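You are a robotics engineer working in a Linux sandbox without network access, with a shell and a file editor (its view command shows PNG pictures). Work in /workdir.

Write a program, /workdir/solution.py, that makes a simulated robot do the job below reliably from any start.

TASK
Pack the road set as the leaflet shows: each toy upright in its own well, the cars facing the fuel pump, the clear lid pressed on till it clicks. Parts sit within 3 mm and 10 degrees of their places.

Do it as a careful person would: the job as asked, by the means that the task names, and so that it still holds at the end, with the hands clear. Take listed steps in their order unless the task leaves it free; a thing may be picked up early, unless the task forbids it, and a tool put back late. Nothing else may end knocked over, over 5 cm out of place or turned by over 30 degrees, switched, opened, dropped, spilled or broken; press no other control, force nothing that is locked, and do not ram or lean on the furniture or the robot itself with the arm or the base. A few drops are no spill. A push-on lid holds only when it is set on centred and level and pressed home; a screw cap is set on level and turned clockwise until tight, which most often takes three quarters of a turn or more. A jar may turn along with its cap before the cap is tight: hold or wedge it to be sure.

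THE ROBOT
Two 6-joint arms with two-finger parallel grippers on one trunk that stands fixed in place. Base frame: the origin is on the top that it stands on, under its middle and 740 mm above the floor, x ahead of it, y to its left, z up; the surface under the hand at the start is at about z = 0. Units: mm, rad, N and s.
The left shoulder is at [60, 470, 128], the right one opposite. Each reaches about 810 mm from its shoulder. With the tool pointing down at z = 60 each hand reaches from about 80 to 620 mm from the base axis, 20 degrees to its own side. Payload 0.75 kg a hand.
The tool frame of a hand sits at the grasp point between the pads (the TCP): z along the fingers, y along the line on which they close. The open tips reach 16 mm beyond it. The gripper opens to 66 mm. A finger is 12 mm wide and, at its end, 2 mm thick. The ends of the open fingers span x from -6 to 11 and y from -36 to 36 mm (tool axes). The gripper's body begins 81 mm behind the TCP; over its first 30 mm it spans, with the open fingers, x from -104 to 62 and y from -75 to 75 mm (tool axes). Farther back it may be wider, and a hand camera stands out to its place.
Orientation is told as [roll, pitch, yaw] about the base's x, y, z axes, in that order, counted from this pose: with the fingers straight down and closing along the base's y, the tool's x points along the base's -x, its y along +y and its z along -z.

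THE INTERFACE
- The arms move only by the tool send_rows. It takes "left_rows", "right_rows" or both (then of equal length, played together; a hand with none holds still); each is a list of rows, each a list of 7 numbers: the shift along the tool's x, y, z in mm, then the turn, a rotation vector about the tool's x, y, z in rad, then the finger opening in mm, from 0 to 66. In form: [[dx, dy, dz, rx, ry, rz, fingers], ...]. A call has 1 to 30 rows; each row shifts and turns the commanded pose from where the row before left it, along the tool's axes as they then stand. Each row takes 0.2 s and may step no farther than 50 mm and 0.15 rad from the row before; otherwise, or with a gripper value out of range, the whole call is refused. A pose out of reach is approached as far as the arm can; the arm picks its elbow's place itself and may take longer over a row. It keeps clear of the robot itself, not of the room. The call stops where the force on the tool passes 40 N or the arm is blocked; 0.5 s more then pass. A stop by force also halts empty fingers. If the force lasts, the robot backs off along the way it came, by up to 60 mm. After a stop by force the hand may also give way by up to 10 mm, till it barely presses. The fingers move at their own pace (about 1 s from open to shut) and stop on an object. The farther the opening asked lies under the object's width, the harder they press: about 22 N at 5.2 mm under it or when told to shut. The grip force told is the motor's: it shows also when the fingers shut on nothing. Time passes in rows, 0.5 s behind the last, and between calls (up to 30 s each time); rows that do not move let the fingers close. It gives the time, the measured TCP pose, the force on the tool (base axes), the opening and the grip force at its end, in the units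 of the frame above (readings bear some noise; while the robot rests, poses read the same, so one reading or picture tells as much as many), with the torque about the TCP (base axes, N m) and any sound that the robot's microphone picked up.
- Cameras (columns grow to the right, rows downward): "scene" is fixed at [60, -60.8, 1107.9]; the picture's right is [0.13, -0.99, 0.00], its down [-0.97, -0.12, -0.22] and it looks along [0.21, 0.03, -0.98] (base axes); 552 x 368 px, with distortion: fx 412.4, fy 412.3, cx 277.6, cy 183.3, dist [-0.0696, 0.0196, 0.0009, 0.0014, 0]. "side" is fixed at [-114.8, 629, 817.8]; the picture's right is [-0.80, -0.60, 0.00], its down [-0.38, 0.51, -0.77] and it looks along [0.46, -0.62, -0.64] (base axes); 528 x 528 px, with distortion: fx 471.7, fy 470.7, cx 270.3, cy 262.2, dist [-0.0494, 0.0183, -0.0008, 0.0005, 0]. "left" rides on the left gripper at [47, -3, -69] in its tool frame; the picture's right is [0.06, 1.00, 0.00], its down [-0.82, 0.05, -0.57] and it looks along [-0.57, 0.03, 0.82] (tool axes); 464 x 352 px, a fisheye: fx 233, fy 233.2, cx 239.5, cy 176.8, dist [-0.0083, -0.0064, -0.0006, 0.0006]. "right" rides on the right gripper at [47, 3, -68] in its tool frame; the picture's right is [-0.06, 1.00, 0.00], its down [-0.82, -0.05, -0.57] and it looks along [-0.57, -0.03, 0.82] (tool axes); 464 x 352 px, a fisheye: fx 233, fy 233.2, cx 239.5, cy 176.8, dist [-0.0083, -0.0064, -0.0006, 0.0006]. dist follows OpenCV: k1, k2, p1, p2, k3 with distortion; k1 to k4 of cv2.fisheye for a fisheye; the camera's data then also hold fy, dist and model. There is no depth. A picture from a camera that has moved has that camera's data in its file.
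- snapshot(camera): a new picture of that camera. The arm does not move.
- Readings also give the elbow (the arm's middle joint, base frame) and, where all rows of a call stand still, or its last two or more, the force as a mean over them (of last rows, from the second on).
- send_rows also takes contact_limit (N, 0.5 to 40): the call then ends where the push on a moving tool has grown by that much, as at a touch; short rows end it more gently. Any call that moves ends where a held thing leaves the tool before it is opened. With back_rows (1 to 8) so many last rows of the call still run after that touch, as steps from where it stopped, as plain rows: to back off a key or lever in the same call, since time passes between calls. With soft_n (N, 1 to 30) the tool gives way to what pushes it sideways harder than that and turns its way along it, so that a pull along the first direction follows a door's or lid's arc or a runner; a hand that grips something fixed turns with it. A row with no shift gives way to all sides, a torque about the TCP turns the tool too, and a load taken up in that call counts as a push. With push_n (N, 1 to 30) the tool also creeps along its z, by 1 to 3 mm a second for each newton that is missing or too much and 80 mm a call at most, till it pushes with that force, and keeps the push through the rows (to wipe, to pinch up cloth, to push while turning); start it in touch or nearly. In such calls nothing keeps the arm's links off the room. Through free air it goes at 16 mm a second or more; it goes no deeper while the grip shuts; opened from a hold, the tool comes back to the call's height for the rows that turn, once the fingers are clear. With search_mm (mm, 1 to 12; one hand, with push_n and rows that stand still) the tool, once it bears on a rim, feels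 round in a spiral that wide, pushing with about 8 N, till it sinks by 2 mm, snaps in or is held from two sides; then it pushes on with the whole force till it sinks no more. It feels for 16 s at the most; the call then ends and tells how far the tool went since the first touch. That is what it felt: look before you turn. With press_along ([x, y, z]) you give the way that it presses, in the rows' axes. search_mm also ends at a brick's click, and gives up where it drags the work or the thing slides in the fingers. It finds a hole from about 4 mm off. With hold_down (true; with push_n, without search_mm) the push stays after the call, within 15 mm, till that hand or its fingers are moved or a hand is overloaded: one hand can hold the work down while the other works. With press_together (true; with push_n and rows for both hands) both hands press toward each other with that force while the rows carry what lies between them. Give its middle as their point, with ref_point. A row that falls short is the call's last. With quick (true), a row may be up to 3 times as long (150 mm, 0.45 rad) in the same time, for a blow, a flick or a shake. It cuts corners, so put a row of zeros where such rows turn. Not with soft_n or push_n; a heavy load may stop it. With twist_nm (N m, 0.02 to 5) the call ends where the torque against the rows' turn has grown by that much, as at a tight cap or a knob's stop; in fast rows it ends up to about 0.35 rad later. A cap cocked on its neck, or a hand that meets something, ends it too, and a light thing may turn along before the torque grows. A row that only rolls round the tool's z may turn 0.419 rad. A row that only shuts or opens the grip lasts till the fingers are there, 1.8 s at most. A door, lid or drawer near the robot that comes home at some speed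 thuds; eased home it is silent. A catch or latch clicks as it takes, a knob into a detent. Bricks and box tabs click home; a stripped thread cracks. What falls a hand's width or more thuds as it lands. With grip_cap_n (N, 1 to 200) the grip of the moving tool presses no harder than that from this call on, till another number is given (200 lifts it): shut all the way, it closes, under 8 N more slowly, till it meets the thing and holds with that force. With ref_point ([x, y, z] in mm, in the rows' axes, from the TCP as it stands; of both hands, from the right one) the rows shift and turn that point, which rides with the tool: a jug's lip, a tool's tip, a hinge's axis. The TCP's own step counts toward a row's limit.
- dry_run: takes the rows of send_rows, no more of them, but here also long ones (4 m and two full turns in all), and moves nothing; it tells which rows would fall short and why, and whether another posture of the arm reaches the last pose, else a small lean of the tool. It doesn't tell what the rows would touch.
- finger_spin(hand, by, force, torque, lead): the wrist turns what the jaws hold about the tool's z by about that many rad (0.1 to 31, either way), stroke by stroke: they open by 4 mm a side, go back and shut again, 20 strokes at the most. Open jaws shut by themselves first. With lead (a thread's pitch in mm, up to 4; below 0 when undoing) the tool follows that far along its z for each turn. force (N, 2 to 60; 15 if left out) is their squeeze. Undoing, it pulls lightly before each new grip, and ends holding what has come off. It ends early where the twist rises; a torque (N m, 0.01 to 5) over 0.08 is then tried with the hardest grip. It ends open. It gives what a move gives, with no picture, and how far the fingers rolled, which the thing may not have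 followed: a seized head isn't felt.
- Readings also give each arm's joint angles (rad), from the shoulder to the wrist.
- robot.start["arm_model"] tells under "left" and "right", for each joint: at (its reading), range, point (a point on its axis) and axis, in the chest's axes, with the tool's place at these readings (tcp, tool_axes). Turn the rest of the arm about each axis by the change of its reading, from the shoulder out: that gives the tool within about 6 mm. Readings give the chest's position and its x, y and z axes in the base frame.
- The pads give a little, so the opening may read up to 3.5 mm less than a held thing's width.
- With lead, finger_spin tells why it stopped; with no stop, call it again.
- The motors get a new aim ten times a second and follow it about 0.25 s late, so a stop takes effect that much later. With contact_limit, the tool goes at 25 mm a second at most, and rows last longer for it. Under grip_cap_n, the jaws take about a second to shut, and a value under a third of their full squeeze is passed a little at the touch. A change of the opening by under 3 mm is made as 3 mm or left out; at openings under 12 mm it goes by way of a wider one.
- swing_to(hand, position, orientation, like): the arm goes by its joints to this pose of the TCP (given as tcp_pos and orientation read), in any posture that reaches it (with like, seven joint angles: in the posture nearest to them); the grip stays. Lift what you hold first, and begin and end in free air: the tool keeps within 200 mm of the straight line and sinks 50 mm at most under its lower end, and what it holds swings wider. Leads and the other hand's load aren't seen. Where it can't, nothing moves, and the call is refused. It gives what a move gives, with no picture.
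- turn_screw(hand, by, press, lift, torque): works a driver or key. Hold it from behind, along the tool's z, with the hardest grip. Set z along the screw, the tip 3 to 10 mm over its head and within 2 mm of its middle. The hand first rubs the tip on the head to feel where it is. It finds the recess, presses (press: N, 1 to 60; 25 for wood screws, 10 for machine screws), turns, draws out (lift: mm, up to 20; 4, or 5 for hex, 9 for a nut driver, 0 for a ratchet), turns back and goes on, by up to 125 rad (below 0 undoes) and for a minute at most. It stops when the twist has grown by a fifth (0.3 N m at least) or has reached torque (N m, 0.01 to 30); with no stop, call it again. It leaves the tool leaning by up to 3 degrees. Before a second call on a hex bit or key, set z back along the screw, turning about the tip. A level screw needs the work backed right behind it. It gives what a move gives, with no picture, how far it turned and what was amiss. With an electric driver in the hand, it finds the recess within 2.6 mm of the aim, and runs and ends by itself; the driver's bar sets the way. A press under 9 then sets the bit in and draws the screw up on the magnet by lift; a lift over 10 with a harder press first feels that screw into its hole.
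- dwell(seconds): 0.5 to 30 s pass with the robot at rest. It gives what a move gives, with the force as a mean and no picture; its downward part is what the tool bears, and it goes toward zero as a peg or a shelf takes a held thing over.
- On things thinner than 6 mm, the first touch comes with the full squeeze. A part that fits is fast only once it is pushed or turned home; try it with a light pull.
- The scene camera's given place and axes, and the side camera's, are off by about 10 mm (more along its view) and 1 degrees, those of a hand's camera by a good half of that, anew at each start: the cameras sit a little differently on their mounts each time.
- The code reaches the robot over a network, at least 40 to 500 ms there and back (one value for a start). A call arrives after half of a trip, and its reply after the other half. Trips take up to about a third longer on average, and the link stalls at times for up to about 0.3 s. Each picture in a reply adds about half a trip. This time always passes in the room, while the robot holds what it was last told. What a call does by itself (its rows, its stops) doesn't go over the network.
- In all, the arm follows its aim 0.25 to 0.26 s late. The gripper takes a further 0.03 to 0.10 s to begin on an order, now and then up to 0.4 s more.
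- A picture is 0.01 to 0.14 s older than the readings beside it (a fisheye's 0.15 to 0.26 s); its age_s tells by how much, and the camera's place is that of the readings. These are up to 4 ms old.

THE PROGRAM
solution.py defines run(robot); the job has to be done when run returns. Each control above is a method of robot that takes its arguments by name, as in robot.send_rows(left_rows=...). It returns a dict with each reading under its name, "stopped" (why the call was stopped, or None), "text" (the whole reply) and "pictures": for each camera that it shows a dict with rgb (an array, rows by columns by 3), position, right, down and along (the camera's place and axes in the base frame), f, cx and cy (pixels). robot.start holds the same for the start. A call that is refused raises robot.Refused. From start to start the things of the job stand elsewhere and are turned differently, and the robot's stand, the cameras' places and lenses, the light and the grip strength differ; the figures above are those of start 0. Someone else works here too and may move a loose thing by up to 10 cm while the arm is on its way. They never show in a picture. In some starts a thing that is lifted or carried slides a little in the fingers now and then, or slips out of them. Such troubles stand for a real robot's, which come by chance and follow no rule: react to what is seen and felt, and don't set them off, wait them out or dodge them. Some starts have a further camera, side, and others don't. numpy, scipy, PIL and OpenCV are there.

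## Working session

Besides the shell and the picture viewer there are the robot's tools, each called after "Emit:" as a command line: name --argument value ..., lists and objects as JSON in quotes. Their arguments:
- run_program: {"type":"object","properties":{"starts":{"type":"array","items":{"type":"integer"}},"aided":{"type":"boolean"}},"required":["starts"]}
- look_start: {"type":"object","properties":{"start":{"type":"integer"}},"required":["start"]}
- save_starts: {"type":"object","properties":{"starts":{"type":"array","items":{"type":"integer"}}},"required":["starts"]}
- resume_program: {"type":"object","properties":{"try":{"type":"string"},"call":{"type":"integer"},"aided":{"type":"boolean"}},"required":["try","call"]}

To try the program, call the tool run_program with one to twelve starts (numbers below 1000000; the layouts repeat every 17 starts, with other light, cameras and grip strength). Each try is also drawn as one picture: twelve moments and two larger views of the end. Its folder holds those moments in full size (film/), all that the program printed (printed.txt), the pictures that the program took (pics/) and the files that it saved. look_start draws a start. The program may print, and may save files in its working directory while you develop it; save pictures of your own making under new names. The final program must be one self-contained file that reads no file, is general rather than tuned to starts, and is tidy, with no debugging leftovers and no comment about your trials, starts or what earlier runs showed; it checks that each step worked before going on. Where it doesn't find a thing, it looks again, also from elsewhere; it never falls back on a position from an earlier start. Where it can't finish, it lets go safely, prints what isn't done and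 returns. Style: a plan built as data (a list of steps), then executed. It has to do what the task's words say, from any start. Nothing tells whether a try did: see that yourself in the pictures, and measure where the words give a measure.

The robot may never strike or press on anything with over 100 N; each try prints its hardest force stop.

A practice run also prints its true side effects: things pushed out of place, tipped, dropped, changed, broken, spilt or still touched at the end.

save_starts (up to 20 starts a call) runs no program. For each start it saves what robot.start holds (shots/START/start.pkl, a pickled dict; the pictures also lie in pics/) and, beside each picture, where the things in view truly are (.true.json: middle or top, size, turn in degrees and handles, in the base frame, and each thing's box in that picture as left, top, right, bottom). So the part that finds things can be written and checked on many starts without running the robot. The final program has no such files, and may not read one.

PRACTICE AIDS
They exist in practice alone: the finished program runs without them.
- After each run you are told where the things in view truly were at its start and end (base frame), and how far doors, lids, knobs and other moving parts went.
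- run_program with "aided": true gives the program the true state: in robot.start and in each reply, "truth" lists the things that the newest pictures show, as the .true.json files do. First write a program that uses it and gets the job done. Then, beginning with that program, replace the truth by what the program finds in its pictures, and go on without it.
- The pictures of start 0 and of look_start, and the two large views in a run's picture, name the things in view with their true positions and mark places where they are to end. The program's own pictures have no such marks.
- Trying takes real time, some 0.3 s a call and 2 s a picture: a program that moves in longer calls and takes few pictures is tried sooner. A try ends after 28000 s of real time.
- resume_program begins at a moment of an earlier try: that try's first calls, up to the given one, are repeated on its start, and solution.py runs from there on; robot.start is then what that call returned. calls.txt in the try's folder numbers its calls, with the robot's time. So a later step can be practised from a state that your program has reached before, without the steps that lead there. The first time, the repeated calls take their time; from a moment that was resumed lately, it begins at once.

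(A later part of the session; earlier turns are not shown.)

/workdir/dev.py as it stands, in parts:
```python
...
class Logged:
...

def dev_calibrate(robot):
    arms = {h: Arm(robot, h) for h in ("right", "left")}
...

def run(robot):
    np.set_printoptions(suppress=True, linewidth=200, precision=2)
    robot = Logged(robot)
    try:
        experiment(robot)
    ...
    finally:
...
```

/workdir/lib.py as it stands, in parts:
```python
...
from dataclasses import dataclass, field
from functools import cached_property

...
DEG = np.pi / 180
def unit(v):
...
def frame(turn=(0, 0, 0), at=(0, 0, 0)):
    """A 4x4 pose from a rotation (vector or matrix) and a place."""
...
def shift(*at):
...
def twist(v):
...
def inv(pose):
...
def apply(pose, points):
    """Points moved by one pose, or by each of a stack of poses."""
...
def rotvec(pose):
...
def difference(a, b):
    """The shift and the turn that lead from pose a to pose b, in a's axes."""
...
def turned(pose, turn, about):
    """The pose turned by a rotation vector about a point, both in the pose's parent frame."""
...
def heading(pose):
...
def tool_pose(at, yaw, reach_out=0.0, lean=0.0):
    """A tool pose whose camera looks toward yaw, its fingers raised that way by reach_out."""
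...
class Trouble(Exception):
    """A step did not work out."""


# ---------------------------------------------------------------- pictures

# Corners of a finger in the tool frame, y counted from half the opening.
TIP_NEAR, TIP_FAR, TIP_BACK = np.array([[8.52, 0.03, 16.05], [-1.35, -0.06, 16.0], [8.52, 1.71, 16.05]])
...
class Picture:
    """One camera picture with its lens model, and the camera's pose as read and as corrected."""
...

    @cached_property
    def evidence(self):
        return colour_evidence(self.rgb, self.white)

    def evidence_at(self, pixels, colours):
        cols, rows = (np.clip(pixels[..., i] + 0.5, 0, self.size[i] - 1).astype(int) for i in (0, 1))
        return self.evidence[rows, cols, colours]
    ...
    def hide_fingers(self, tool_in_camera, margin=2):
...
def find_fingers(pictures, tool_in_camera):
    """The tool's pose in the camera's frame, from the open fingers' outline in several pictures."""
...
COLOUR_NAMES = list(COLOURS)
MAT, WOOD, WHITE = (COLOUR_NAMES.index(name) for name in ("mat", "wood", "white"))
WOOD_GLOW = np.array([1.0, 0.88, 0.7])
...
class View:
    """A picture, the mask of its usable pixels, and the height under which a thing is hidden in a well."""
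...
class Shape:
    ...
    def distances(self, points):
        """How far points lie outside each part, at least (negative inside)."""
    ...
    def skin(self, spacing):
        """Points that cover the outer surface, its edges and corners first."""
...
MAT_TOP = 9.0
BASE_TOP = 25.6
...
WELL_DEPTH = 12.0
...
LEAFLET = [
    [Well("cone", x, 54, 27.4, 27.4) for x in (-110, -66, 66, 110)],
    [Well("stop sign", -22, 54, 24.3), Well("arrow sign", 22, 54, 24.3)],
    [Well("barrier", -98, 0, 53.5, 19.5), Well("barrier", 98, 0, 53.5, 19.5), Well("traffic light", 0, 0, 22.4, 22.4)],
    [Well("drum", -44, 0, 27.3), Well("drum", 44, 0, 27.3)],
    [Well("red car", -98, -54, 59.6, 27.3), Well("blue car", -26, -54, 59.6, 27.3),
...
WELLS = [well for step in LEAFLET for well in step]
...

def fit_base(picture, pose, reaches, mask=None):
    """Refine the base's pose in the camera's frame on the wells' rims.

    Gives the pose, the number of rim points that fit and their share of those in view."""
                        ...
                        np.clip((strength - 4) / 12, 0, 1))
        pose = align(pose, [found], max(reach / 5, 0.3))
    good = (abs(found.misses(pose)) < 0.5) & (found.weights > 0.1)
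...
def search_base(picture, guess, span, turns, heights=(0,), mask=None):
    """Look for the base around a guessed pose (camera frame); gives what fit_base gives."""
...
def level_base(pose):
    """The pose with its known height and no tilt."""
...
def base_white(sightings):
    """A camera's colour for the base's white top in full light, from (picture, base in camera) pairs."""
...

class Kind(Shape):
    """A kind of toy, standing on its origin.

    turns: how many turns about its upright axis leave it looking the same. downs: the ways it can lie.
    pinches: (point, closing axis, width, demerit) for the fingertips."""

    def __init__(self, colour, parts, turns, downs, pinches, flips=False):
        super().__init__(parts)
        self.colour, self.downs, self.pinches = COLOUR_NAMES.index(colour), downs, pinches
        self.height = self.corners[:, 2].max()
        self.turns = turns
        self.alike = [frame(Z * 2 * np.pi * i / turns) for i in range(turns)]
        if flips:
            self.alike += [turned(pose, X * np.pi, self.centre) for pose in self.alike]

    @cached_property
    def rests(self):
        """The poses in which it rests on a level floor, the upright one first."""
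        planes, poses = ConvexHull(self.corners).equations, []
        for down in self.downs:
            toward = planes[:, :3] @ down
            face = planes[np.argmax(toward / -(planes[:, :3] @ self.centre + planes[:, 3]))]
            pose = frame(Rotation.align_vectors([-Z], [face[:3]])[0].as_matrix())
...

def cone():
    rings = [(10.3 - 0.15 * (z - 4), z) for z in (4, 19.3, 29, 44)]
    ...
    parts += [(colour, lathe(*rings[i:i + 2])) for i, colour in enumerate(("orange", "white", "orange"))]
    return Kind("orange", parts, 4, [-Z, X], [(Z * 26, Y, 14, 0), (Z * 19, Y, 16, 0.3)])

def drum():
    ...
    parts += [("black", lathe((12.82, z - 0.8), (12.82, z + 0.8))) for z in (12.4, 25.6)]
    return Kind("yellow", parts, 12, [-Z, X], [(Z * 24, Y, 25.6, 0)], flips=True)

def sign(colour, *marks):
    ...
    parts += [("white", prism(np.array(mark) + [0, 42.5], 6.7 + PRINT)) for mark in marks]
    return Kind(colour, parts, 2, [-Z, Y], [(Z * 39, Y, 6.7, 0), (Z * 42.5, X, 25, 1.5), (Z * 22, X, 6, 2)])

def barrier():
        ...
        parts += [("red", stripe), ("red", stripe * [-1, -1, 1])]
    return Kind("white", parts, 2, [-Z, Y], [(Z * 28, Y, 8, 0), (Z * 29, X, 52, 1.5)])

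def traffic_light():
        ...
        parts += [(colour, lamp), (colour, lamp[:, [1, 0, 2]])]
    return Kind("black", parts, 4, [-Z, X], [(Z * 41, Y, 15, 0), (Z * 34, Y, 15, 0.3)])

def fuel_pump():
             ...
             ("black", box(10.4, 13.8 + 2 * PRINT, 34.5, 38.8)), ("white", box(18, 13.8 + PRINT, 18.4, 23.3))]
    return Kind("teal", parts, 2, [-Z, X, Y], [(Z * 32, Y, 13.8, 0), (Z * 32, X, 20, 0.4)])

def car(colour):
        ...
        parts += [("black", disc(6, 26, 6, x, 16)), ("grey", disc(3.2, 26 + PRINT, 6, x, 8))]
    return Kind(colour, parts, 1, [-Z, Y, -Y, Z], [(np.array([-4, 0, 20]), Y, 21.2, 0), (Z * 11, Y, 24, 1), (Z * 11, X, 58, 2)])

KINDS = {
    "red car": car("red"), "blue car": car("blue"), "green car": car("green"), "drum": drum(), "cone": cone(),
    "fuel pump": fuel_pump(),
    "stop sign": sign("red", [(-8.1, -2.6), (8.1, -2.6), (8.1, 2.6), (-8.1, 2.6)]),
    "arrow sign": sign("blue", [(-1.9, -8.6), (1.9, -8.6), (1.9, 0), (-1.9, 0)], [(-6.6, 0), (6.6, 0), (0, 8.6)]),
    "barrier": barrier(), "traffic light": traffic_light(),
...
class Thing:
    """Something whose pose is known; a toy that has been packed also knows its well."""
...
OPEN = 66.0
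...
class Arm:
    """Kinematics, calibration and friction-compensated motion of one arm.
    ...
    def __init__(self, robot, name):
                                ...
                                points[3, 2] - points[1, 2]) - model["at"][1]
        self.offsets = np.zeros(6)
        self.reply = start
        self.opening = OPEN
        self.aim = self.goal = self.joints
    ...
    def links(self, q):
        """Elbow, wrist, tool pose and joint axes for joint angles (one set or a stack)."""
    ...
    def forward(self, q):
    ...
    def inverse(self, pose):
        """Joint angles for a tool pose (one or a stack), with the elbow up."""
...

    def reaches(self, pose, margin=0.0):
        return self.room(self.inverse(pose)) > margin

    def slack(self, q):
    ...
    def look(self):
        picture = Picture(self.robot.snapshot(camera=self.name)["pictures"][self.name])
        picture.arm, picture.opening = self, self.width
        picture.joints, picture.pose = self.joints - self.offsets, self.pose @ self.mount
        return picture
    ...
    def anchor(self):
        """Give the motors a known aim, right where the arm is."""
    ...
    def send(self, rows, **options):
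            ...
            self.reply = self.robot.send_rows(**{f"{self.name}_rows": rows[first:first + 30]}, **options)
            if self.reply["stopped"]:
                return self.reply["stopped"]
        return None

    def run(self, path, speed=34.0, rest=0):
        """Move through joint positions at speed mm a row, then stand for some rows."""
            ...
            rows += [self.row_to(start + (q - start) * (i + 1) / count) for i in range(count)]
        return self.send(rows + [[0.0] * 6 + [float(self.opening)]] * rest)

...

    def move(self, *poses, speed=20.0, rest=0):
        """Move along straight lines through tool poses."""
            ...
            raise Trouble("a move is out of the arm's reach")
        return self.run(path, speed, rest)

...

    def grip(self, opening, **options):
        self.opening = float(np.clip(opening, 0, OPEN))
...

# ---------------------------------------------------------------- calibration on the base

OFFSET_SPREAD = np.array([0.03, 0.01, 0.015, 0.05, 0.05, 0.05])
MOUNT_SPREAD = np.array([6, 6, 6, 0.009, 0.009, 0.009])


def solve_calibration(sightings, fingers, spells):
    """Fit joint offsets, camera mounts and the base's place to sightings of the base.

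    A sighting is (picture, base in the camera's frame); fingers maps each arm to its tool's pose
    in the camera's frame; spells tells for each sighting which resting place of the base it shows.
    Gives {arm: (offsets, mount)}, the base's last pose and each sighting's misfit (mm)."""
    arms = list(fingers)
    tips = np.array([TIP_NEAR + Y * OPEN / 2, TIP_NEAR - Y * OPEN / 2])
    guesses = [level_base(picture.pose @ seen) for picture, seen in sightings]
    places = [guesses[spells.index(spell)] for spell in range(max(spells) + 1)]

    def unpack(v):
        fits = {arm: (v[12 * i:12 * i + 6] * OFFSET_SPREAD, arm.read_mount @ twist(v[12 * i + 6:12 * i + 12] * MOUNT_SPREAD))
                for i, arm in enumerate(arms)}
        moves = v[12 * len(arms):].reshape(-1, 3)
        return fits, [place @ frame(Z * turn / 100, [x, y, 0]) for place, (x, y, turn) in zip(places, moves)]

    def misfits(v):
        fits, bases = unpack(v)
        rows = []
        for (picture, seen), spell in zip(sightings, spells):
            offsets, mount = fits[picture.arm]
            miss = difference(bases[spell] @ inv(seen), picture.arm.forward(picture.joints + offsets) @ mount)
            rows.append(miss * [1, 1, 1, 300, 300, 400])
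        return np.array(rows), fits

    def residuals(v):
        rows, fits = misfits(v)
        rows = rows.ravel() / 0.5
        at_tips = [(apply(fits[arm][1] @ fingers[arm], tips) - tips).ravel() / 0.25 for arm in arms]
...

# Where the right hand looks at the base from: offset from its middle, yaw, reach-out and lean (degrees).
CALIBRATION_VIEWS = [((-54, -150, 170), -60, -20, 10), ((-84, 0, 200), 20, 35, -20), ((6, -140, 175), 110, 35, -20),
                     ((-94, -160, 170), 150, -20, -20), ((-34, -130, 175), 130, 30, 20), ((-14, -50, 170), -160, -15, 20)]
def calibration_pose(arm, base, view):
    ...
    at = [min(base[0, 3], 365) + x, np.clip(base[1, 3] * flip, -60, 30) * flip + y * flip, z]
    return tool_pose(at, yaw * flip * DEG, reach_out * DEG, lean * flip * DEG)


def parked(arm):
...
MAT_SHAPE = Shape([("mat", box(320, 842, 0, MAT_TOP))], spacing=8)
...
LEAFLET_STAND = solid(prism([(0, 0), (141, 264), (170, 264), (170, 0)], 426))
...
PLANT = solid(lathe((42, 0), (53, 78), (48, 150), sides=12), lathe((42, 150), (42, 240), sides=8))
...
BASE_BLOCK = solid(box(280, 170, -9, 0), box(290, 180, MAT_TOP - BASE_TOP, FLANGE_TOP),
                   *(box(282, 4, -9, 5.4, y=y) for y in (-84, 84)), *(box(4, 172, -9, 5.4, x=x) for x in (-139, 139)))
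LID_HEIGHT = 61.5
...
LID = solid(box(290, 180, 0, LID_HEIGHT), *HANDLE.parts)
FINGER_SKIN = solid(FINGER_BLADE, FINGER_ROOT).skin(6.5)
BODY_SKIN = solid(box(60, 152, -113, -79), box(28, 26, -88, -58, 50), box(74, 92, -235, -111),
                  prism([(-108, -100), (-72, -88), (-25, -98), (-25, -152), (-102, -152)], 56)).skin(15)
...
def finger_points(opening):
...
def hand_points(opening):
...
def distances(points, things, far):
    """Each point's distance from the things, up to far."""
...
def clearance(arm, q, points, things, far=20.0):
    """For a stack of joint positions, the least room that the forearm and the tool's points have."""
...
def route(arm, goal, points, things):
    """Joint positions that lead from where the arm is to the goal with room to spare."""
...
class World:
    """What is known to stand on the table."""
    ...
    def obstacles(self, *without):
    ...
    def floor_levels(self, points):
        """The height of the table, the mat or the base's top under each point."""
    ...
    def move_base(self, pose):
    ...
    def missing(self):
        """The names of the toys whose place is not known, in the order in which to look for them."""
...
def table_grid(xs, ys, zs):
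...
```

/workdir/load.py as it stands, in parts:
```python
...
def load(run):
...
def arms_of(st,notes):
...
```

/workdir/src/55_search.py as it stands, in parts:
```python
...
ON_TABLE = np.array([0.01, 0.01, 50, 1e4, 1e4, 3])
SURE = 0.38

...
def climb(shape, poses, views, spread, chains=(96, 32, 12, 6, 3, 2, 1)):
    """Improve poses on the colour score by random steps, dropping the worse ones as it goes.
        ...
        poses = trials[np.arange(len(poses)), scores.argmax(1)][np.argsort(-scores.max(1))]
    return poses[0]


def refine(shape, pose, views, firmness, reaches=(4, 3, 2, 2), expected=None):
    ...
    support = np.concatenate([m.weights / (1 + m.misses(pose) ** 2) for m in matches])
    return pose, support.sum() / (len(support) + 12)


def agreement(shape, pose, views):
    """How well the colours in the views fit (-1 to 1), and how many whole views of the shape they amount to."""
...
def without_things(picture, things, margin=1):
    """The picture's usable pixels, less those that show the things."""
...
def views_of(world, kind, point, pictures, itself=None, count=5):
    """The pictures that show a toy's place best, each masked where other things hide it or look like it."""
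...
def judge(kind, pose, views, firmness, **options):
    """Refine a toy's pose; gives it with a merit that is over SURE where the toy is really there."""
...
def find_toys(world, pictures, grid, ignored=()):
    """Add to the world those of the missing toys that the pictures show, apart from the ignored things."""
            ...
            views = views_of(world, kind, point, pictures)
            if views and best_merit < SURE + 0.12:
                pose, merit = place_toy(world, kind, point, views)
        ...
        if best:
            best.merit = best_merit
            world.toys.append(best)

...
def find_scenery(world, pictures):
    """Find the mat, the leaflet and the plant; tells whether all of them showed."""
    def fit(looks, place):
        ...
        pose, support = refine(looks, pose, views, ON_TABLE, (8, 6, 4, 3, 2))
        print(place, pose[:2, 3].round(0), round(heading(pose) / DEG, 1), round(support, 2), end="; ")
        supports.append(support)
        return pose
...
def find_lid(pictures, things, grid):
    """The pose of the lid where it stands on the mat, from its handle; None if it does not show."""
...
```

```bash
cd /workdir && python3 - <<'E'
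s=open('/workdir/src/35_toys.py').read()
a=s.index('class Kind');b=s.index('def cone')
s=s[:a]+'''class Kind(Shape):
    """A kind of toy, standing on its origin.

    turns: how many turns about its upright axis leave it looking the same. downs: the ways in which it can lie.
    pinches: (point, closing axis, width, demerit) for the fingertips."""

    def __init__(self, colour, parts, turns, downs, pinches, flips=False):
        super().__init__(parts)
        self.colour, self.turns, self.pinches = COLOUR_NAMES.index(colour), turns, pinches
        self.height = self.corners[:, 2].max()
        self.alike = [frame(Z * 2 * np.pi * i / turns) for i in range(turns)]
        if flips:
            self.alike += [turned(pose, X * np.pi, self.centre) for pose in self.alike]
        self.alike = np.array(self.alike)
        self.rests = []
        for down in [-Z, *downs]:
            pose = frame(Rotation.align_vectors([-Z], [down])[0].as_matrix())
            x, y, _ = apply(pose, self.centre)
            self.rests.append(shift(-x, -y, -apply(pose, self.corners)[:, 2].min()) @ pose)


'''+s[b:]
s=s.replace('''Kind("orange", parts, 4, [-Z, X], [(Z * 26, Y, 14, 0), (Z * 19, Y, 16, 0.3)])''','''Kind("orange", parts, 4, [X + 0.218 * Z], [(Z * 24, axis, 14.6, 0.2 * (i > 0)) for i, axis in enumerate(axes)])''')
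s=s.replace('''    return Kind("orange"''','''    axes = [frame(Z * turn * DEG)[:3, 1] for turn in (0, 30, 60)]
    return Kind("orange"''')
s=s.replace("12, [-Z, X], [","12, [X], [").replace('''2, [-Z, Y], [(Z * 39''','''2, [Y + 0.164 * Z], [(Z * 39''').replace('''2, [-Z, Y], [(Z * 28''','''2, [Y + 0.155 * Z], [(Z * 28''')
s=s.replace("4, [-Z, X], [(Z * 41, Y, 15, 0), (Z * 34, Y, 15, 0.3)]","4, [X + 0.057 * Z], [(Z * 41, Y, 15, 0)]").replace("2, [-Z, X, Y]","2, [X + 0.052 * Z, Y + 0.054 * Z]").replace("1, [-Z, Y, -Y, Z]","1, [Y, -Y, Z]")
open('/workdir/src/35_toys.py','w').write(s)
s=open('/workdir/src/22_colours.py').read()
s=s.replace('MAT, WOOD, WHITE = (COLOUR_NAMES.index(name) for name in ("mat", "wood", "white"))','MAT, WOOD, GREEN = (COLOUR_NAMES.index(name) for name in ("mat", "wood", "green"))')
open('/workdir/src/22_colours.py','w').write(s)
E
cat > src/60_planner.py <<'E'
# ---------------------------------------------------------------- choosing grasps and transfers

CONTACT = np.array([3.5, 0, 14.0])
STEEPEST = 66 * DEG
PICK_GAP, RELEASE_GAP = 12.0, 8.0
TRANSFER_COST = 3.0


@cache
def grasps_of(kind):
    """The tool's poses in the toy's frame with which the fingertips can pinch it, their widths and demerits."""
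    poses, widths, demerits = [], [], []
    for (point, axis, width, demerit), side, pitch in itertools.product(kind.pinches, (1, -1), np.arange(0, 360, 7.5) * DEG):
        y = axis * side
        z = np.cross(y, Z) * np.sin(pitch) - Z * np.cos(pitch)
        pose = frame(np.c_[np.cross(y, z), y, z], point) @ shift(-CONTACT)
        if kind.distances(apply(pose, finger_points(width + 4))).min() > 0:
            poses.append(pose), widths.append(width), demerits.append(demerit)
    return np.array(poses), np.array(widths), np.array(demerits)


def finger_sweep(opening, ups):
    """The fingers' points in the tool's frame on their way straight down, for each direction of up."""
    rises = np.array([0, 9, 19, 30])[:, None, None] * ups[:, None, None]
    return (finger_points(min(opening, OPEN)) + rises).reshape(len(ups), -1, 3)


def hand_costs(world, arm, tools, width, gap, toy):
    """How awkward each tool pose is for taking or leaving a toy; infinite where it cannot be done."""
    costs = np.full(len(tools), np.inf)
    q = arm.inverse(tools)
    room = np.minimum(arm.room(q), arm.room(arm.inverse(shift(Z * 55) @ tools)) + 0.04)
    chosen = np.flatnonzero(room > 0.06)
    if len(chosen):
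        tools, q = tools[chosen], q[chosen]
        fingers = apply(tools, finger_sweep(width + gap, tools[:, 2, :3]))
        others = world.obstacles(toy)
        beside = np.minimum(distances(fingers, others, 12).min(1), clearance(arm, q, BODY_SKIN, others + world.floors, 15) - 3)
        below = distances(fingers[:, :2 * len(FINGER_SKIN)], world.floors, 8).min(1)
        tilt = np.arccos(np.clip(-tools[:, 2, 2], -1, 1))
        cost = (tilt / 0.7) ** 2 + (0.1 / room[chosen]) ** 2 + (4 / beside) ** 2 + (2 / below) ** 2
        costs[chosen] = np.where((beside > 1.8) & (below > 0.9), cost, np.inf)
    return costs


def stance_costs(world, arm, toy, poses, gap):
    """For toy poses that differ only in place and yaw: each grasp's cost, and the look-alike pose that it is best for."""
    kind = toy.shape
    grasps, widths, _ = grasps_of(kind)
    alike = poses[:, None] @ kind.alike
    tools = alike[:, :, None] @ grasps
    costs = np.full(tools.shape[:3], np.inf)
    for width in set(widths):
        turns, numbers = np.nonzero((tools[0, :, :, 2, 2] < -np.cos(STEEPEST)) & (abs(tools[0, :, :, 2, 1]) < 0.6) & (widths == width))
        if len(turns):
            sweep = apply(grasps[numbers], finger_sweep(width + gap, tools[0, turns, numbers, 2, :3]))
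            free = np.array([kind.distances(points).min() > 1 for points in sweep])
            turns, numbers = turns[free], numbers[free]
            for i in range(len(poses)):
                costs[i, turns, numbers] = hand_costs(world, arm, tools[i, turns, numbers], width, gap, toy)
    return costs.min(1), alike[np.arange(len(poses))[:, None], costs.argmin(1)]


def free_spots(world, toy):
    """Level places with room around them: two that both arms reach, and one in easy reach of each arm."""
    grid = table_grid(range(100, 440, 10), range(-420, 250, 10), [0]).astype(float)
    rings = [world.floor_levels(grid + np.array([np.cos(a), np.sin(a), 0]) * (toy.shape.radius + 4)) for a in np.arange(8) * np.pi / 4]
    grid[:, 2] = rings[0]
    room = distances(grid + 12 * Z, world.obstacles(toy) + [world.base], 90)
    room[np.ptp(rings, axis=0) > 0] = 0
    spots = []
    for zone in (abs(grid[:, 1]) < 90, abs(grid[:, 1]) < 130, (grid[:, 1] < -150) & (grid[:, 0] > 220), grid[:, 1] > 130):
        best = np.argmax(room * zone - 0.03 * np.hypot(grid[:, 0] - 260, grid[:, 1] + 100))
        if room[best] * zone[best] > toy.shape.radius + 4:
            spots.append(grid[best])
            room[np.linalg.norm(grid - grid[best], axis=1) < 60] = 0
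    return spots[:3]


def staging_poses(world, toy, rest):
    turns = toy.shape.turns if rest is toy.shape.rests[0] else 1
    yaws = np.arange(0, 2 * np.pi / turns - 0.01, 30 * DEG)
    return np.array([frame(Z * yaw, spot) @ rest for spot in free_spots(world, toy) for yaw in yaws])


@dataclass
class Transfer:
    """One pick and place: the arm takes the toy (posed as source) by the grasp and leaves it posed as target."""
    toy: Thing
    arm: Arm
    grasp: np.ndarray
    width: float
    source: np.ndarray
    target: np.ndarray
    well: Well
    cost: float


def plan_transfer(world, arms, toy, well, rests):
    """The first transfer of the cheapest way into the well; on the way the toy may be set down in the given rests."""
    grasps, widths, demerits = grasps_of(toy.shape)
    groups = [(toy.pose[None], PICK_GAP, 0), ((world.base.pose @ well.seat)[None], RELEASE_GAP, 0)]
    groups += [(staging_poses(world, toy, rest), PICK_GAP, 2 * (number > 0)) for number, rest in enumerate(rests)]
    groups = [group for group in groups if len(group[0])]
    stances = [[stance_costs(world, arm, toy, poses, gap) for poses, gap, _ in groups] for arm in arms]
    costs, poses = (np.array([np.concatenate([stance[i] for stance in row]) for row in stances]) for i in (0, 1))
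    costs[:, 1] *= 2
    extra = np.concatenate([[demerit] * len(group) for group, _, demerit in groups])
    to_go = np.full(len(extra), np.inf)
    to_go[1] = 0
    for _ in range(4):
        onward = (costs + (to_go + extra)[:, None])[:, 1:]
        totals = TRANSFER_COST + demerits + costs + onward.min(1, keepdims=True)
        to_go = totals.min((0, 2))
        to_go[1] = 0
    arm, grasp = np.unravel_index(totals[:, 0].argmin(), totals[:, 0].shape)
    target = 1 + onward[arm, :, grasp].argmin()
    return Transfer(toy, arms[arm], grasps[grasp], widths[grasp], poses[arm, 0, grasp], poses[arm, target, grasp],
                    well if target == 1 else None, to_go[0])


def best_transfer(world, arms, toys, well):
    """The best next transfer among toys of one kind; it tries set-downs only where the direct way is awkward."""
    rests = toys[0].shape.rests
    for allowed, good_enough in (([], 8), (rests[:1], 16), (rests, np.inf)):
        best = min((plan_transfer(world, arms, toy, well, allowed) for toy in toys), key=lambda transfer: transfer.cost)
        if best.cost < good_enough:
            return best
    return None


E
sed -i 's/from functools import cached_property/from functools import cache, cached_property/' src/10_geometry.py
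./build.sh lib.py
export OMP_NUM_THREADS=1 OPENBLAS_NUM_THREADS=1; (python3 c9.py 18 20 21 23 > /tmp/o1 2>&1 &  python3 c9.py 25 26 31 32 > /tmp/o2 2>&1; wait; cat /tmp/o1 /tmp/o2)
cat > c11.py <<'E'
from sv import *
import sys,time
def world_of(s):
    st,log,notes=pickle.load(open(glob.glob(f'runs/007_start{s}')[0]+'/log.pkl','rb'));arms,B=arms_of(st,notes)
    toys,fx,mat=pickle.load(open(f'world{s}.pkl','rb'))
    W=World(arms.values());W.base=Thing('base',BASE_BLOCK,B);W.mat=Thing('mat',MAT_SHAPE,mat);W.unexplored=None
    W.fixtures+=[Thing(n,{'leaflet':LEAFLET_STAND,'plant':PLANT}[n],p) for n,p in fx[3:]]
    W.lid=Thing('lid',LID,mat@shift(0,313,9))
    W.toys=[Thing(n,KINDS[n],p) for n,p in toys]
    return W,list(arms.values())
def ro(T): return f"{np.arcsin(T[2,0])/DEG*-1:+.0f}"
if __name__=='__main__':
  for s in map(int,sys.argv[1:]):
    W,arms=world_of(s);print('==',s)
    for step in LEAFLET:
        for well in sorted(step,key=lambda w:-np.linalg.norm((W.base.pose@w.seat)[:3,3]-arms[0].shoulder)):
            out=[];t0=time.time()
            for _ in range(5):
                toys=[t for t in W.toys if t.name==well.toy and not t.well]
                tr=best_transfer(W,arms,toys,well) if toys else None
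                if not tr: out.append('FAIL');break
                out.append(f"{tr.arm.name[0]} c{tr.cost:.1f} w{tr.width:.0f} {ro(tr.source@tr.grasp)}>{ro(tr.target@tr.grasp)}"+('' if tr.well else f" @{tr.target[:2,3].round(0)} t{np.arccos(tr.target[2,2])/DEG:.0f}"))
                tr.toy.pose=tr.target
                if tr.well: tr.toy.well=well;break
            print(f"{well.toy[:9]:9s}",' | '.join(out),f'{time.time()-t0:.0f}s')
E
python3 c11.py 20
```

```text
18 [340.  -4.   0.] [336.  -9.] 0.5 0.59; [532. -24.   0.] [528. -27.] 0.6 0.49; [ 548. -364.    0.] [ 574. -338.] -8.1 0.48; 
   missing [] ['red car [ 5. -3.  1.] t21/20 dy1'] 1s 12s [0.6  0.62 0.67 0.65 0.55 0.58 0.64 0.62 0.59 0.62 0.63 0.66 0.76 0.84 0.52]
20 [332.  -8.   0.] [331. -10.] 0.0 0.6; [524.   0.   0.] [524.  -2.] -0.6 0.49; [ 540. -364.    0.] [ 565. -341.] 4.7 0.5; 
   missing [] [] 1s 12s [0.53 0.66 0.63 0.72 0.6  0.58 0.63 0.56 0.57 0.63 0.66 0.67 0.84 0.75 0.59]
21 [336.   0.   0.] [333.  -5.] 0.0 0.6; [528.  12.   0.] [525.   8.] 1.5 0.52; [ 540. -356.    0.] [ 568. -336.] 4.3 0.5; 
   missing [] [] 1s 11s [0.67 0.6  0.62 0.52 0.71 0.59 0.64 0.64 0.63 0.59 0.6  0.6  0.87 0.78 0.57]
23 [344.  -4.   0.] [343.  -9.] -0.5 0.57; [540.  -8.   0.] [533. -12.] -0.4 0.59; [ 544. -364.    0.] [ 575. -342.] 7.9 0.48; 
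   missing [] [] 1s 18s [0.64 0.6  0.6  0.51 0.49 0.75 0.55 0.61 0.57 0.45 0.67 0.6  0.76 0.74 0.59]
25 [336.   0.   0.] [335.  -6.] 0.2 0.45; [532.  -8.   0.] [529. -12.] 1.0 0.46; [ 540. -356.    0.] [ 570. -335.] -0.7 0.38; 
   missing [] [] 1s 30s [0.53 0.39 0.47 0.45 0.45 0.5  0.48 0.53 0.44 0.4  0.51 0.56 0.66 0.69 0.56]
26 [340. -60.   0.] [338. -61.] -0.1 0.62; [532. -64.   0.] [530. -61.] 0.3 0.52; [ 516. -396.    0.] [ 574. -391.] 6.2 0.49; 
   missing [] [] 1s 12s [0.59 0.6  0.51 0.55 0.62 0.68 0.68 0.65 0.66 0.62 0.69 0.68 0.74 0.84 0.63]
31 [344.  -8.   0.] [342. -10.] -0.4 0.61; [536. -12.   0.] [533. -13.] -0.3 0.6; [ 544. -364.    0.] [ 574. -344.] 4.8 0.54; 
   missing [] [] 1s 12s [0.67 0.65 0.63 0.6  0.64 0.77 0.72 0.73 0.62 0.7  0.72 0.66 0.87 0.81 0.65]
32 [344.   0.   0.] [340.  -6.] 0.1 0.63; [536. -36.   0.] [533. -42.] 1.2 0.6; [ 580. -368.    0.] [ 576. -336.] 6.3 0.48; 
   missing [] ['traffic light [ 1. -0.  0.] t0/0 dy-5'] 1s 12s [0.59 0.57 0.61 0.54 0.59 0.67 0.66 0.6  0.63 0.68 0.66 0.68 0.81 0.76 0.53]
== 20
cone      r c6.7 w15 +37>+37 1s
cone      r c5.5 w15 -30>-30 1s
cone      r c3.7 w15 +0>-0 0s
cone      r c3.6 w15 -0>-0 0s
stop sign r c4.7 w7 -23>-22 0s
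arrow sig r c4.1 w7 -15>-15 0s
barrier   r c5.4 w8 -30>-30 0s
traffic l r c5.5 w15 -30>-30 0s
barrier   r c3.6 w8 +0>-0 0s
drum      r c8.5 w26 +53>-38 2s
drum      r c8.4 w26 +45>-45 1s
red car   l c4.3 w21 -15>-15 0s
blue car  l c3.7 w21 +0>-0 0s
green car r c3.7 w21 +0>-0 0s
fuel pump r c7.9 w14 +48>-45 0s
```

```bash
cd /workdir && export OMP_NUM_THREADS=1 OPENBLAS_NUM_THREADS=1; (python3 c11.py 18 21 23 > /tmp/o1 2>&1 &  python3 c11.py 25 26 31 32 > /tmp/o2 2>&1; wait; cat /tmp/o1 /tmp/o2 | awk '/==/ || /\|/ || /FAIL/ || /Error/ || /[+-][456][0-9]/')
```

```text
== 18
drum      r c7.6 w26 +53>-38 0s
red car   r c8.3 w21 -33>-22 @[130.  70.] t0 | l c3.7 w21 -0>-0 1s
== 21
drum      r c7.5 w26 +52>-38 0s
fuel pump r c14.2 w14 -27>-27 @[ 287. -220.] t93 | r c7.7 w14 +55>-38 2s
== 23
cone      r c10.8 w15 +50>-52 @[ 240. -390.] t0 | r c3.6 w15 -0>-0 1s
red car   r c7.1 w21 +0>-0 @[140. -40.] t0 | l c3.7 w21 -0>-0 1s
== 25
fuel pump r c7.5 w20 -8>-8 @[220. -10.] t0 | l c3.6 w14 -0>-0 1s
green car r c11.8 w58 -45>+45 @[220. -20.] t0 | l c3.8 w21 -0>-0 1s
== 26
green car r c11.7 w58 -45>+45 @[ 260. -270.] t0 | r c3.7 w21 -0>-0 1s
== 31
fuel pump r c9.9 w20 +41>-52 0s
== 32
cone      r c7.1 w15 +0>-0 @[130. -80.] t0 | l c3.7 w15 -0>-0 4s
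barrier   r c7.7 w8 -45>-45 0s
fuel pump r c8.7 w20 +48>-45 0s
```

```bash
cd /workdir && python3 - <<'E'
s=open('/workdir/src/45_calibration.py').read()
s='''# ---------------------------------------------------------------- calibration on the base

OFFSET_SPREAD = np.array([0.03, 0.01, 0.015, 0.05, 0.05, 0.05])
MOUNT_SPREAD = np.array([6, 6, 6, 0.009, 0.009, 0.009])


def solve_calibration(sightings, fingers):
    """Fit joint offsets, camera mounts and the base's place to sightings of the base.

    A sighting is (picture, base in the camera's frame); fingers maps each arm to its tool's pose in
    the camera's frame. Gives {arm: (offsets, mount)}, the base's pose and each sighting's misfit (mm)."""
    arms = list(fingers)
    tips = np.array([TIP_NEAR + Y * OPEN / 2, TIP_NEAR - Y * OPEN / 2])
    guess = level_base(sightings[0][0].pose @ sightings[0][1])

    def unpack(v):
        fits = {arm: (part[:6] * OFFSET_SPREAD, arm.read_mount @ twist(part[6:] * MOUNT_SPREAD))
                for arm, part in zip(arms, v[3:].reshape(-1, 12))}
        return fits, guess @ frame(Z * v[2] / 100, [v[0], v[1], 0])

    def misfits(fits, base):
        cameras = [p.arm.forward(p.joints + fits[p.arm][0]) @ fits[p.arm][1] for p, _ in sightings]
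        return np.array([difference(base @ inv(seen), camera) for (_, seen), camera in zip(sightings, cameras)]) * [1, 1, 1, 300, 300, 400]

    def residuals(v):
        fits, base = unpack(v)
        rows = misfits(fits, base).ravel() / 0.5
        at_tips = [(apply(fits[arm][1] @ fingers[arm], tips) - tips).ravel() / 0.25 for arm in arms]
        return np.concatenate([rows / (1 + rows ** 2 / 16) ** 0.25, *at_tips, v[3:]])

    fits, base = unpack(least_squares(residuals, np.zeros(3 + 12 * len(arms)), method="lm").x)
    return fits, base, np.sqrt((misfits(fits, base) ** 2).mean(1))


'''+s[s.index('# Where the right hand looks'):]
s=s.replace('''    return tool_pose(at, yaw * flip * DEG, reach_out * DEG, lean * flip * DEG)
''','''    return arm.within_reach(tool_pose(at, yaw * flip * DEG, reach_out * DEG, lean * flip * DEG))
''')
open('/workdir/src/45_calibration.py','w').write(s)
s=open('/workdir/src/40_arm.py').read()
s=s.replace('''    def reaches(self, pose, margin=0.0):
        return self.room(self.inverse(pose)) > margin
''','''    def within_reach(self, pose):
        """The pose, drawn toward the shoulder and lowered a little if the arm needs that."""
        inward = unit((self.shoulder - pose[:3, 3]) * [1, 1, 0]) - 0.3 * Z
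        trials = np.array([shift(inward * way) @ pose for way in range(0, 130, 10)])
        return trials[np.minimum(self.room(self.inverse(trials)), 0.05).argmax()]
''')
s=s.replace('''        self.offsets = np.zeros(6)
''','''        self.offsets = np.zeros(6)
        self.white = self.held = self.grip = None
''')
s=s.replace('''        picture.arm, picture.opening = self, self.width
''','''        picture.arm, picture.opening, picture.white = self, self.width, self.white
''')
s=s.replace('''            if self.reply["stopped"]:
                return self.reply["stopped"]
        return None
''','''            if self.reply["stopped"]:
                raise Stopped(f"the {self.name} arm was stopped: {self.reply['stopped']}")
''')
s=s.replace("        return self.send(rows +","        self.send(rows +").replace("        return self.run(path, speed, rest)","        self.run(path, speed, rest)")
s=s.replace('''    def grip(self, opening, **options):''','''    def nudge(self, point, sideways, yaw):
        """Shift a point that rides with the tool level by a little, with the wrist's joints alone, as they stick least."""
        _, wrist, tool, _ = self.links(self.goal)
        lever = point - wrist
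        way = sideways - Z * (sideways @ lever) / lever[2]
        turn = np.cross(lever, way) / (lever @ lever) + lever * yaw / lever[2]
        self.run([self.inverse(turned(tool, turn, wrist))], rest=1)

    def set_fingers(self, opening, **options):''')
s=s.replace('''    def move(self, *poses''','''    def rise(self, height, **options):
        self.move(shift(Z * height) @ self.forward(self.goal), **options)

    def move(self, *poses''')
open('/workdir/src/40_arm.py','w').write(s)
s=open('/workdir/src/10_geometry.py').read()
s=s.replace('''    """A step did not work out."""
''','''    """A step did not work out."""


class Stopped(Trouble):
    """The robot broke off a move."""
''')
open('/workdir/src/10_geometry.py','w').write(s)
s=open('/workdir/src/55_search.py').read()
s=s.replace('''        print(place, pose[:2, 3].round(0), round(heading(pose) / DEG, 1), round(support, 2), end="; ")\n''','')
s=s.replace("            best.merit = best_merit\n","            best.merit = best_merit  #DEV\n").replace("SURE = 0.38","SURE = 0.34").replace("SURE + 0.12","SURE + 0.16")
s=s.replace("            return pose, support\n    return None","            return pose\n    return None")
open('/workdir/src/55_search.py','w').write(s)
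s=open('/workdir/src/30_base.py').read()
s=s.replace('''def fit_base(picture, pose, reaches, mask=None):
    """Refine the base's pose in the camera's frame on the wells' rims.
''','''def fit_base(picture, pose, reaches, mask=None, prior=None):
    """Refine the base's pose in the camera's frame on the wells' rims.
''').replace("max(reach / 5, 0.3))","max(reach / 5, 0.3), prior)")
open('/workdir/src/30_base.py','w').write(s)
E
cat > src/70_packer.py <<'E'
# ---------------------------------------------------------------- the robot at work

# Where each hand looks over the table from: tool place, yaw and reach-out (degrees).
SURVEY_VIEWS = {
    "right": [((120, -170, 200), 0, -10), ((370, -60, 180), 0, 15), ((370, -300, 180), 0, 15), ((220, -300, 190), 60, -10),
              ((330, -460, 150), 75, 20), ((380, -440, 170), 105, 0), ((380, -220, 190), 165, -10),
              ((180, -230, 190), -150, 20), ((430, -340, 160), 180, -10)],
    "left": [((370, 280, 200), -135, 0), ((130, 180, 160), -90, 20), ((160, -10, 200), 15, -10), ((370, 150, 190), 0, 10),
             ((280, 300, 190), 0, 0)],
}
TOY_GRID = table_grid(range(0, 570, 4), range(-530, 260, 4), range(12, 56, 8))
LID_GRID = table_grid(range(150, 520, 4), range(-100, 520, 4), [MAT_TOP + LID_HEIGHT + 10])
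KNOWN = np.array([0.15, 0.15, 3, 120, 120, 5])
IN_HAND = np.array([0.4, 0.4, 0.8, 20, 20, 20])
LOOKING_HEIGHT = 82.0


class Packer:
    """Does the steps of the job. Each step checks its outcome and raises Trouble if it fails."""

    def __init__(self, robot):
        self.robot = robot
        self.arms = [Arm(robot, "right"), Arm(robot, "left")]
        self.world = World(self.arms)

    # Moving and looking.

    def travel(self, arm, pose, rest=1):
        """Take an arm and its load to a tool pose through free air, with the other arm out of the way."""
        for other in self.arms:
            if other is not arm:
                self.park(other)
        self.fly(arm, arm.inverse(pose), rest)

    def fly(self, arm, q, rest):
        points = hand_points(arm.opening)
        if arm.held:
            points = np.vstack([points, apply(arm.grip, arm.held.shape.cover)])
        arm.run(route(arm, q, points, self.world.floors + self.world.obstacles(arm.held)), rest=rest)

    def park(self, arm):
        if abs(arm.goal - parked(arm)).max() > 0.1:
            self.fly(arm, parked(arm), 0)

    def look(self, arm):
        picture = arm.look()
        picture.hide_fingers(inv(arm.mount))
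        return picture

    def look_from(self, arm, pose):
        arm.opening = OPEN
        self.travel(arm, arm.within_reach(pose))
        return self.look(arm)

    def overview(self):
        return Picture(self.robot.snapshot(camera="scene")["pictures"]["scene"])

    # Getting ready.

    def clear_the_view(self):
        for arm in self.arms:
            arm.anchor()
            arm.move(arm.within_reach(shift(Z * max(240 - arm.pose[2, 3], 0)) @ arm.pose), speed=30)
        for arm in self.arms:
            self.park(arm)

    def locate_base(self):
        """The base's rough pose: from the scene camera, or else from the hands' cameras."""
        for arm in [None] + self.arms:
            picture = self.look_from(arm, tool_pose([300, arm.side * 90, 230], 0)) if arm else self.overview()
            seen, count, share = search_base(picture, inv(picture.pose) @ shift(340, 0, BASE_TOP), 170, np.arange(0, 360, 5) * DEG)
            note("locate", count=count, share=share)  #DEV
            if count > 200 and share > 0.5:
                return level_base(picture.pose @ seen)
        raise Trouble("the base is nowhere to be seen")

    def sight_for_calibration(self, arm, base):
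        """Pictures of the base from several sides with its pose in each, and the tool's pose in the camera's frame."""
        pictures = []
        for view in CALIBRATION_VIEWS:
            self.travel(arm, calibration_pose(arm, base, view))
            pictures.append(arm.look())
        self.park(arm)
        fingers, _ = find_fingers(pictures, inv(arm.read_mount))
        sightings = []
        for picture in pictures:
            picture.hide_fingers(fingers)
            seen, _, share = search_base(picture, inv(picture.pose) @ base, 100, np.arange(-16, 17, 4) * DEG, (-15, 15))
            if share > 0.6:
                sightings.append((picture, seen))
        return sightings, fingers

    def calibrate(self):
        """Learn where the hands and their cameras truly are, by looking at the base."""
        base = self.locate_base()
        for _ in range(3):
            sightings, fingers = zip(*(self.sight_for_calibration(arm, base) for arm in self.arms))
            before, base = base, self.locate_base()
            if np.linalg.norm(difference(before, base) * [1, 1, 0, 0, 0, 150]) > 4 or min(map(len, sightings)) < 4:
                note("recal", moved=difference(before, base), n=list(map(len, sightings)))  #DEV
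                continue
            fits, pose, misfits = solve_calibration(sum(sightings, []), dict(zip(self.arms, fingers)))
            note("cal", fits={a.name: (f[0], f[1], a.read_mount) for a, f in fits.items()}, base=pose, misfit=misfits.max())  #DEV
            if np.median(misfits) < 1.5:
                for arm, seen in zip(self.arms, sightings):
                    arm.goal = arm.goal + fits[arm][0] - arm.offsets
                    (arm.offsets, arm.mount), arm.white = fits[arm], base_white(seen)
                self.world.base = Thing("base", BASE_BLOCK, pose)
                return
        raise Trouble("the arms could not be calibrated on the base")

    def survey_pictures(self, turn=0.0):
        return [self.look_from(arm, tool_pose(at, (yaw + turn) * DEG, reach_out * DEG))
                for arm in self.arms for at, yaw, reach_out in SURVEY_VIEWS[arm.name]]

    def survey(self):
        """Find the toys, the lid and what stands around them."""
        world, pictures = self.world, self.survey_pictures()
        if find_scenery(world, pictures):
            world.unexplored = None
        lid = find_lid(pictures, world.fixtures, LID_GRID)
        world.lid = Thing("lid", LID, lid)
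        find_toys(world, pictures, TOY_GRID, [world.base])
        note("survey", world=dump(world), missing=world.missing(), merit=min(t.merit for t in world.toys))  #DEV

    # Keeping track.

    def track(self, toy, picture):
        """Check a resting toy against a picture and refine its pose; None if too little of it shows."""
        views = views_of(self.world, toy.shape, toy.centre, [picture], toy)
        if not views or agreement(toy.shape, toy.pose, views)[1] < 0.45:
            return None
        fits = [judge(toy.shape, toy.pose, views, KNOWN, reaches=(6, 4, 3, 2, 2))]
        if fits[0][1] < SURE + 0.16:
            fits.append(judge(toy.shape, climb(toy.shape, [toy.pose] * 6, views, [5, 5, 0, 0, 0, 0.15], (6, 3, 1, 1)), views, KNOWN))
        pose, merit = max(fits, key=lambda fit: fit[1])
        note("track", name=toy.name, pose=pose, was=toy.pose, merit=merit, camera=picture.pose, packed=bool(toy.well))  #DEV
        if merit > SURE - 0.06 and not toy.well:
            toy.pose = pose
        return merit > SURE - 0.06

    def sight_held(self, picture, lowest=-np.inf):
        """Measure how the toy sits in the fingers; gives its pose."""
        arm = picture.arm
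        toy, kind, expected = arm.held, arm.held.shape, arm.pose @ arm.grip
        alike = [other for other in self.world.toys if other.shape.colour == kind.colour and other is not toy]
        views = [View(picture, without_things(picture, alike), lowest)]
        fits = [judge(kind, expected, views, IN_HAND, reaches=(7, 5, 3, 2, 2))]
        if fits[0][1] < SURE + 0.2:
            guess = climb(kind, [expected] * 16, views, [4, 4, 4, 0.15, 0.15, 0.15], (16, 8, 4, 2, 1, 1))
            fits.append(judge(kind, guess, views, IN_HAND / 3))
        pose, merit = max(fits, key=lambda fit: fit[1])
        note("held", name=toy.name, pose=pose, was=expected, merit=merit, camera=picture.pose, tool=arm.pose, lowest=lowest)  #DEV
        if merit < SURE - 0.1:
            raise Trouble(f"the {toy.name} does not show in the fingers")
        toy.pose, arm.grip = pose, inv(arm.pose) @ pose
        return pose

    def sight_base(self, picture):
        """Measure the base's pose in a close picture; gives it as this arm sees it."""
        world = self.world
        mask = without_things(picture, [toy for toy in world.toys if toy.well or toy is picture.arm.held], 2)
        expected = inv(picture.pose) @ world.base.pose

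        def prior(trial):
            return difference(expected, trial) * [0.02, 0.02, 0.5, 300, 300, 10]

        seen, count, share = fit_base(picture, expected, (6, 4, 3, 2, 2), mask, prior)
        note("base", pose=picture.pose @ seen, was=world.base.pose, count=count, share=share)  #DEV
        if count < 25 or share < 0.5:
            raise Trouble("the base is not where it was")
        world.move_base(picture.pose @ seen)
        return picture.pose @ seen

    # Picking and placing.

    def pick(self, transfer):
        """Look at the toy from above, pinch it and lift it."""
        arm, toy = transfer.arm, transfer.toy
        in_toy = inv(toy.pose) @ transfer.source @ transfer.grasp
        tool = toy.pose @ in_toy
        rise = max(LOOKING_HEIGHT - apply(tool, CONTACT)[2], 45)
        arm.opening = OPEN
        self.travel(arm, shift(Z * rise) @ tool)
        if self.track(toy, self.look(arm)) is False:
            raise Trouble(f"the {toy.name} is not where it was")
        tool = toy.pose @ in_toy
        arm.set_fingers(transfer.width + PICK_GAP)
        arm.move(shift(Z * 28) @ tool, shift(Z * 14) @ tool, tool, speed=12, rest=1)
        note("at", want=tool, got=arm.pose, miss=difference(tool, arm.pose))  #DEV
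        arm.set_fingers(0)
        note("grip", width=arm.width, want=transfer.width)  #DEV
        if not -4.5 < arm.width - transfer.width < 4:
            raise Trouble(f"the fingers missed the {toy.name}")
        grip = inv(arm.pose) @ toy.pose @ inv(inv(toy.pose) @ transfer.source) @ np.eye(4) if False else inv(arm.pose) @ toy.pose @ in_toy @ inv(transfer.grasp)
        arm.held, arm.grip = toy, shift(-Y * apply(grip @ transfer.grasp, CONTACT)[1]) @ grip
        arm.rise(rise, speed=16)

    def release(self, arm, gap):
        arm.set_fingers(arm.width + gap)
        arm.held = None
        arm.rise(50, speed=14, rest=1)

    def set_down(self, arm, target):
        """Stand the held toy on the table or the mat."""
        toy = arm.held
        self.travel(arm, shift(Z * 40) @ target @ inv(arm.grip))
        self.sight_held(self.look(arm))
        tool = shift(Z * 0.3) @ target @ inv(arm.grip)
        arm.move(shift(Z * 16) @ tool, shift(Z * 6) @ tool, tool, speed=10, rest=1)
        toy.pose = target
        self.release(arm, PICK_GAP + 2)

    def offset_from_seat(self, arm, well, lowest=-np.inf):
        """From one picture: the held toy's pose, and the nearest pose in which it sits in the well."""
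        picture = self.look(arm)
        pose = self.sight_held(picture, lowest)
        seats = self.sight_base(picture) @ well.seat @ arm.held.shape.alike
        seat = seats[np.einsum("nij,ij->n", seats[:, :3, :3], pose[:3, :3]).argmax()]
        note("seat", off=difference(seat, pose))  #DEV
        return pose, seat

    def insert(self, arm, well, target):
        """Lower the held toy into its well, steering by the hand's camera."""
        toy = arm.held
        self.travel(arm, shift(Z * (WELL_DEPTH + 26)) @ target @ inv(arm.grip))
        for attempt in range(5):
            pose, seat = self.offset_from_seat(arm, well)
            hover = shift(Z * (WELL_DEPTH + 3.5)) @ seat @ inv(pose) @ arm.forward(arm.goal)
            arm.move(shift(Z * 12) @ hover, shift(Z * 5) @ hover, hover, speed=8, rest=1)
            for _ in range(3):
                pose, seat = self.offset_from_seat(arm, well)
                foot, aim = (apply(p, toy.shape.centre - unit(p[2, :3]) * toy.shape.height / 2) for p in (pose, seat))
                sideways, yaw = (aim - foot) * [1, 1, 0], rotvec(seat @ inv(pose))[2] * (toy.shape.turns < 12)
                if np.linalg.norm(sideways) > 0.25 or abs(yaw) > 0.005:
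                    arm.nudge(foot, sideways, yaw)
                if np.linalg.norm(sideways) + 30 * abs(yaw) < 0.8:
                    break
            arm.rise(aim[2] + WELL_DEPTH - 5.5 - foot[2], speed=3, rest=1)
            note("down", force=arm.reply[f"{arm.name}_contact_force"], lag=arm.pose[:3, 3] - arm.forward(arm.goal)[:3, 3])  #DEV
            pose, seat = self.offset_from_seat(arm, well, BASE_TOP + 0.5)
            foot, aim = (apply(p, toy.shape.centre - unit(p[2, :3]) * toy.shape.height / 2) for p in (pose, seat))
            if foot[2] - aim[2] < WELL_DEPTH - 3 and np.linalg.norm((foot - aim)[:2]) < 2:
                arm.rise(aim[2] + 1.5 - foot[2], speed=3)
                toy.well = well
                toy.pose = self.world.base.pose @ well.seat
                self.release(arm, RELEASE_GAP + 2)
                note("released", name=toy.name, attempt=attempt)  #DEV
                self.track(toy, self.look(arm))
                return
            arm.rise(22, speed=8, rest=1)
        raise Trouble(f"the {toy.name} would not go into its well")

    def pack(self, well):
        world = self.world
        for _ in range(6):
            toys = [toy for toy in world.toys if toy.name == well.toy and not toy.well]
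            transfer = best_transfer(world, self.arms, toys, well)
            note("plan", name=well.toy, arm=transfer.arm.name, cost=transfer.cost, well=bool(transfer.well), width=transfer.width, tool=transfer.target @ transfer.grasp)  #DEV
            self.pick(transfer)
            if transfer.well:
                self.insert(transfer.arm, well, transfer.target)
                return
            self.set_down(transfer.arm, transfer.target)


E
python3 - <<'E'
s=open('/workdir/src/70_packer.py').read()
s=s.replace("inv(arm.pose) @ toy.pose @ inv(inv(toy.pose) @ transfer.source) @ np.eye(4) if False else ","")
open('/workdir/src/70_packer.py','w').write(s)
s=open('/workdir/src/25_shapes.py').read()
s=s.replace('''    @cached_property
    def surface(self):''','''    @cached_property
    def cover(self):
        return self.skin(self.radius / 6)

    @cached_property
    def surface(self):''')
open('/workdir/src/25_shapes.py','w').write(s)
s=open('/workdir/dev.py').read()
a=s.index('def dev_calibrate');b=s.index('def run(robot)')
s=s[:a]+'''ROBOT = None


def note(tag, **data):
    if ROBOT: ROBOT.note(tag, **data)


def dump(world):
    return dict(toys=[(t.name, t.pose, WELLS.index(t.well) if t.well else None) for t in world.toys], fixtures=[(t.name, t.pose) for t in world.fixtures],
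                mat=world.mat and world.mat.pose, lid=world.lid and world.lid.pose, base=world.base.pose)


'''+s[b:].replace("    robot = Logged(robot)\n","    global ROBOT\n    robot = ROBOT = Logged(robot)\n")
open('/workdir/dev.py','w').write(s)
E
cat > e6.py <<'E'


def experiment(robot):
    p = Packer(robot)
    p.clear_the_view(); p.calibrate(); p.survey()
    for step in LEAFLET:
        for well in sorted(step, key=lambda w: -np.linalg.norm((p.world.base.pose @ w.seat)[:3, 3] - p.arms[0].shoulder)):
            try:
                p.pack(well)
            except Trouble as t:
                print(t); note("trouble", text=str(t))
                for arm in p.arms:
                    if arm.held:
                        toy = arm.held
                        if isinstance(t, Stopped): raise
                        arm.rise(30)
                        p.set_down(arm, frame(Z * heading(arm.pose @ arm.grip), free_spots(p.world, toy)[-1]))
                    elif arm.pose[2, 3] < 80:
                        arm.set_fingers(arm.width + 14); arm.rise(60)
    for arm in p.arms: p.park(arm)
E
./build.sh solution.py dev.py e6.py && ./build.sh lib.py dev.py && python3 -c "import lib"
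```

```text
(no output)
```

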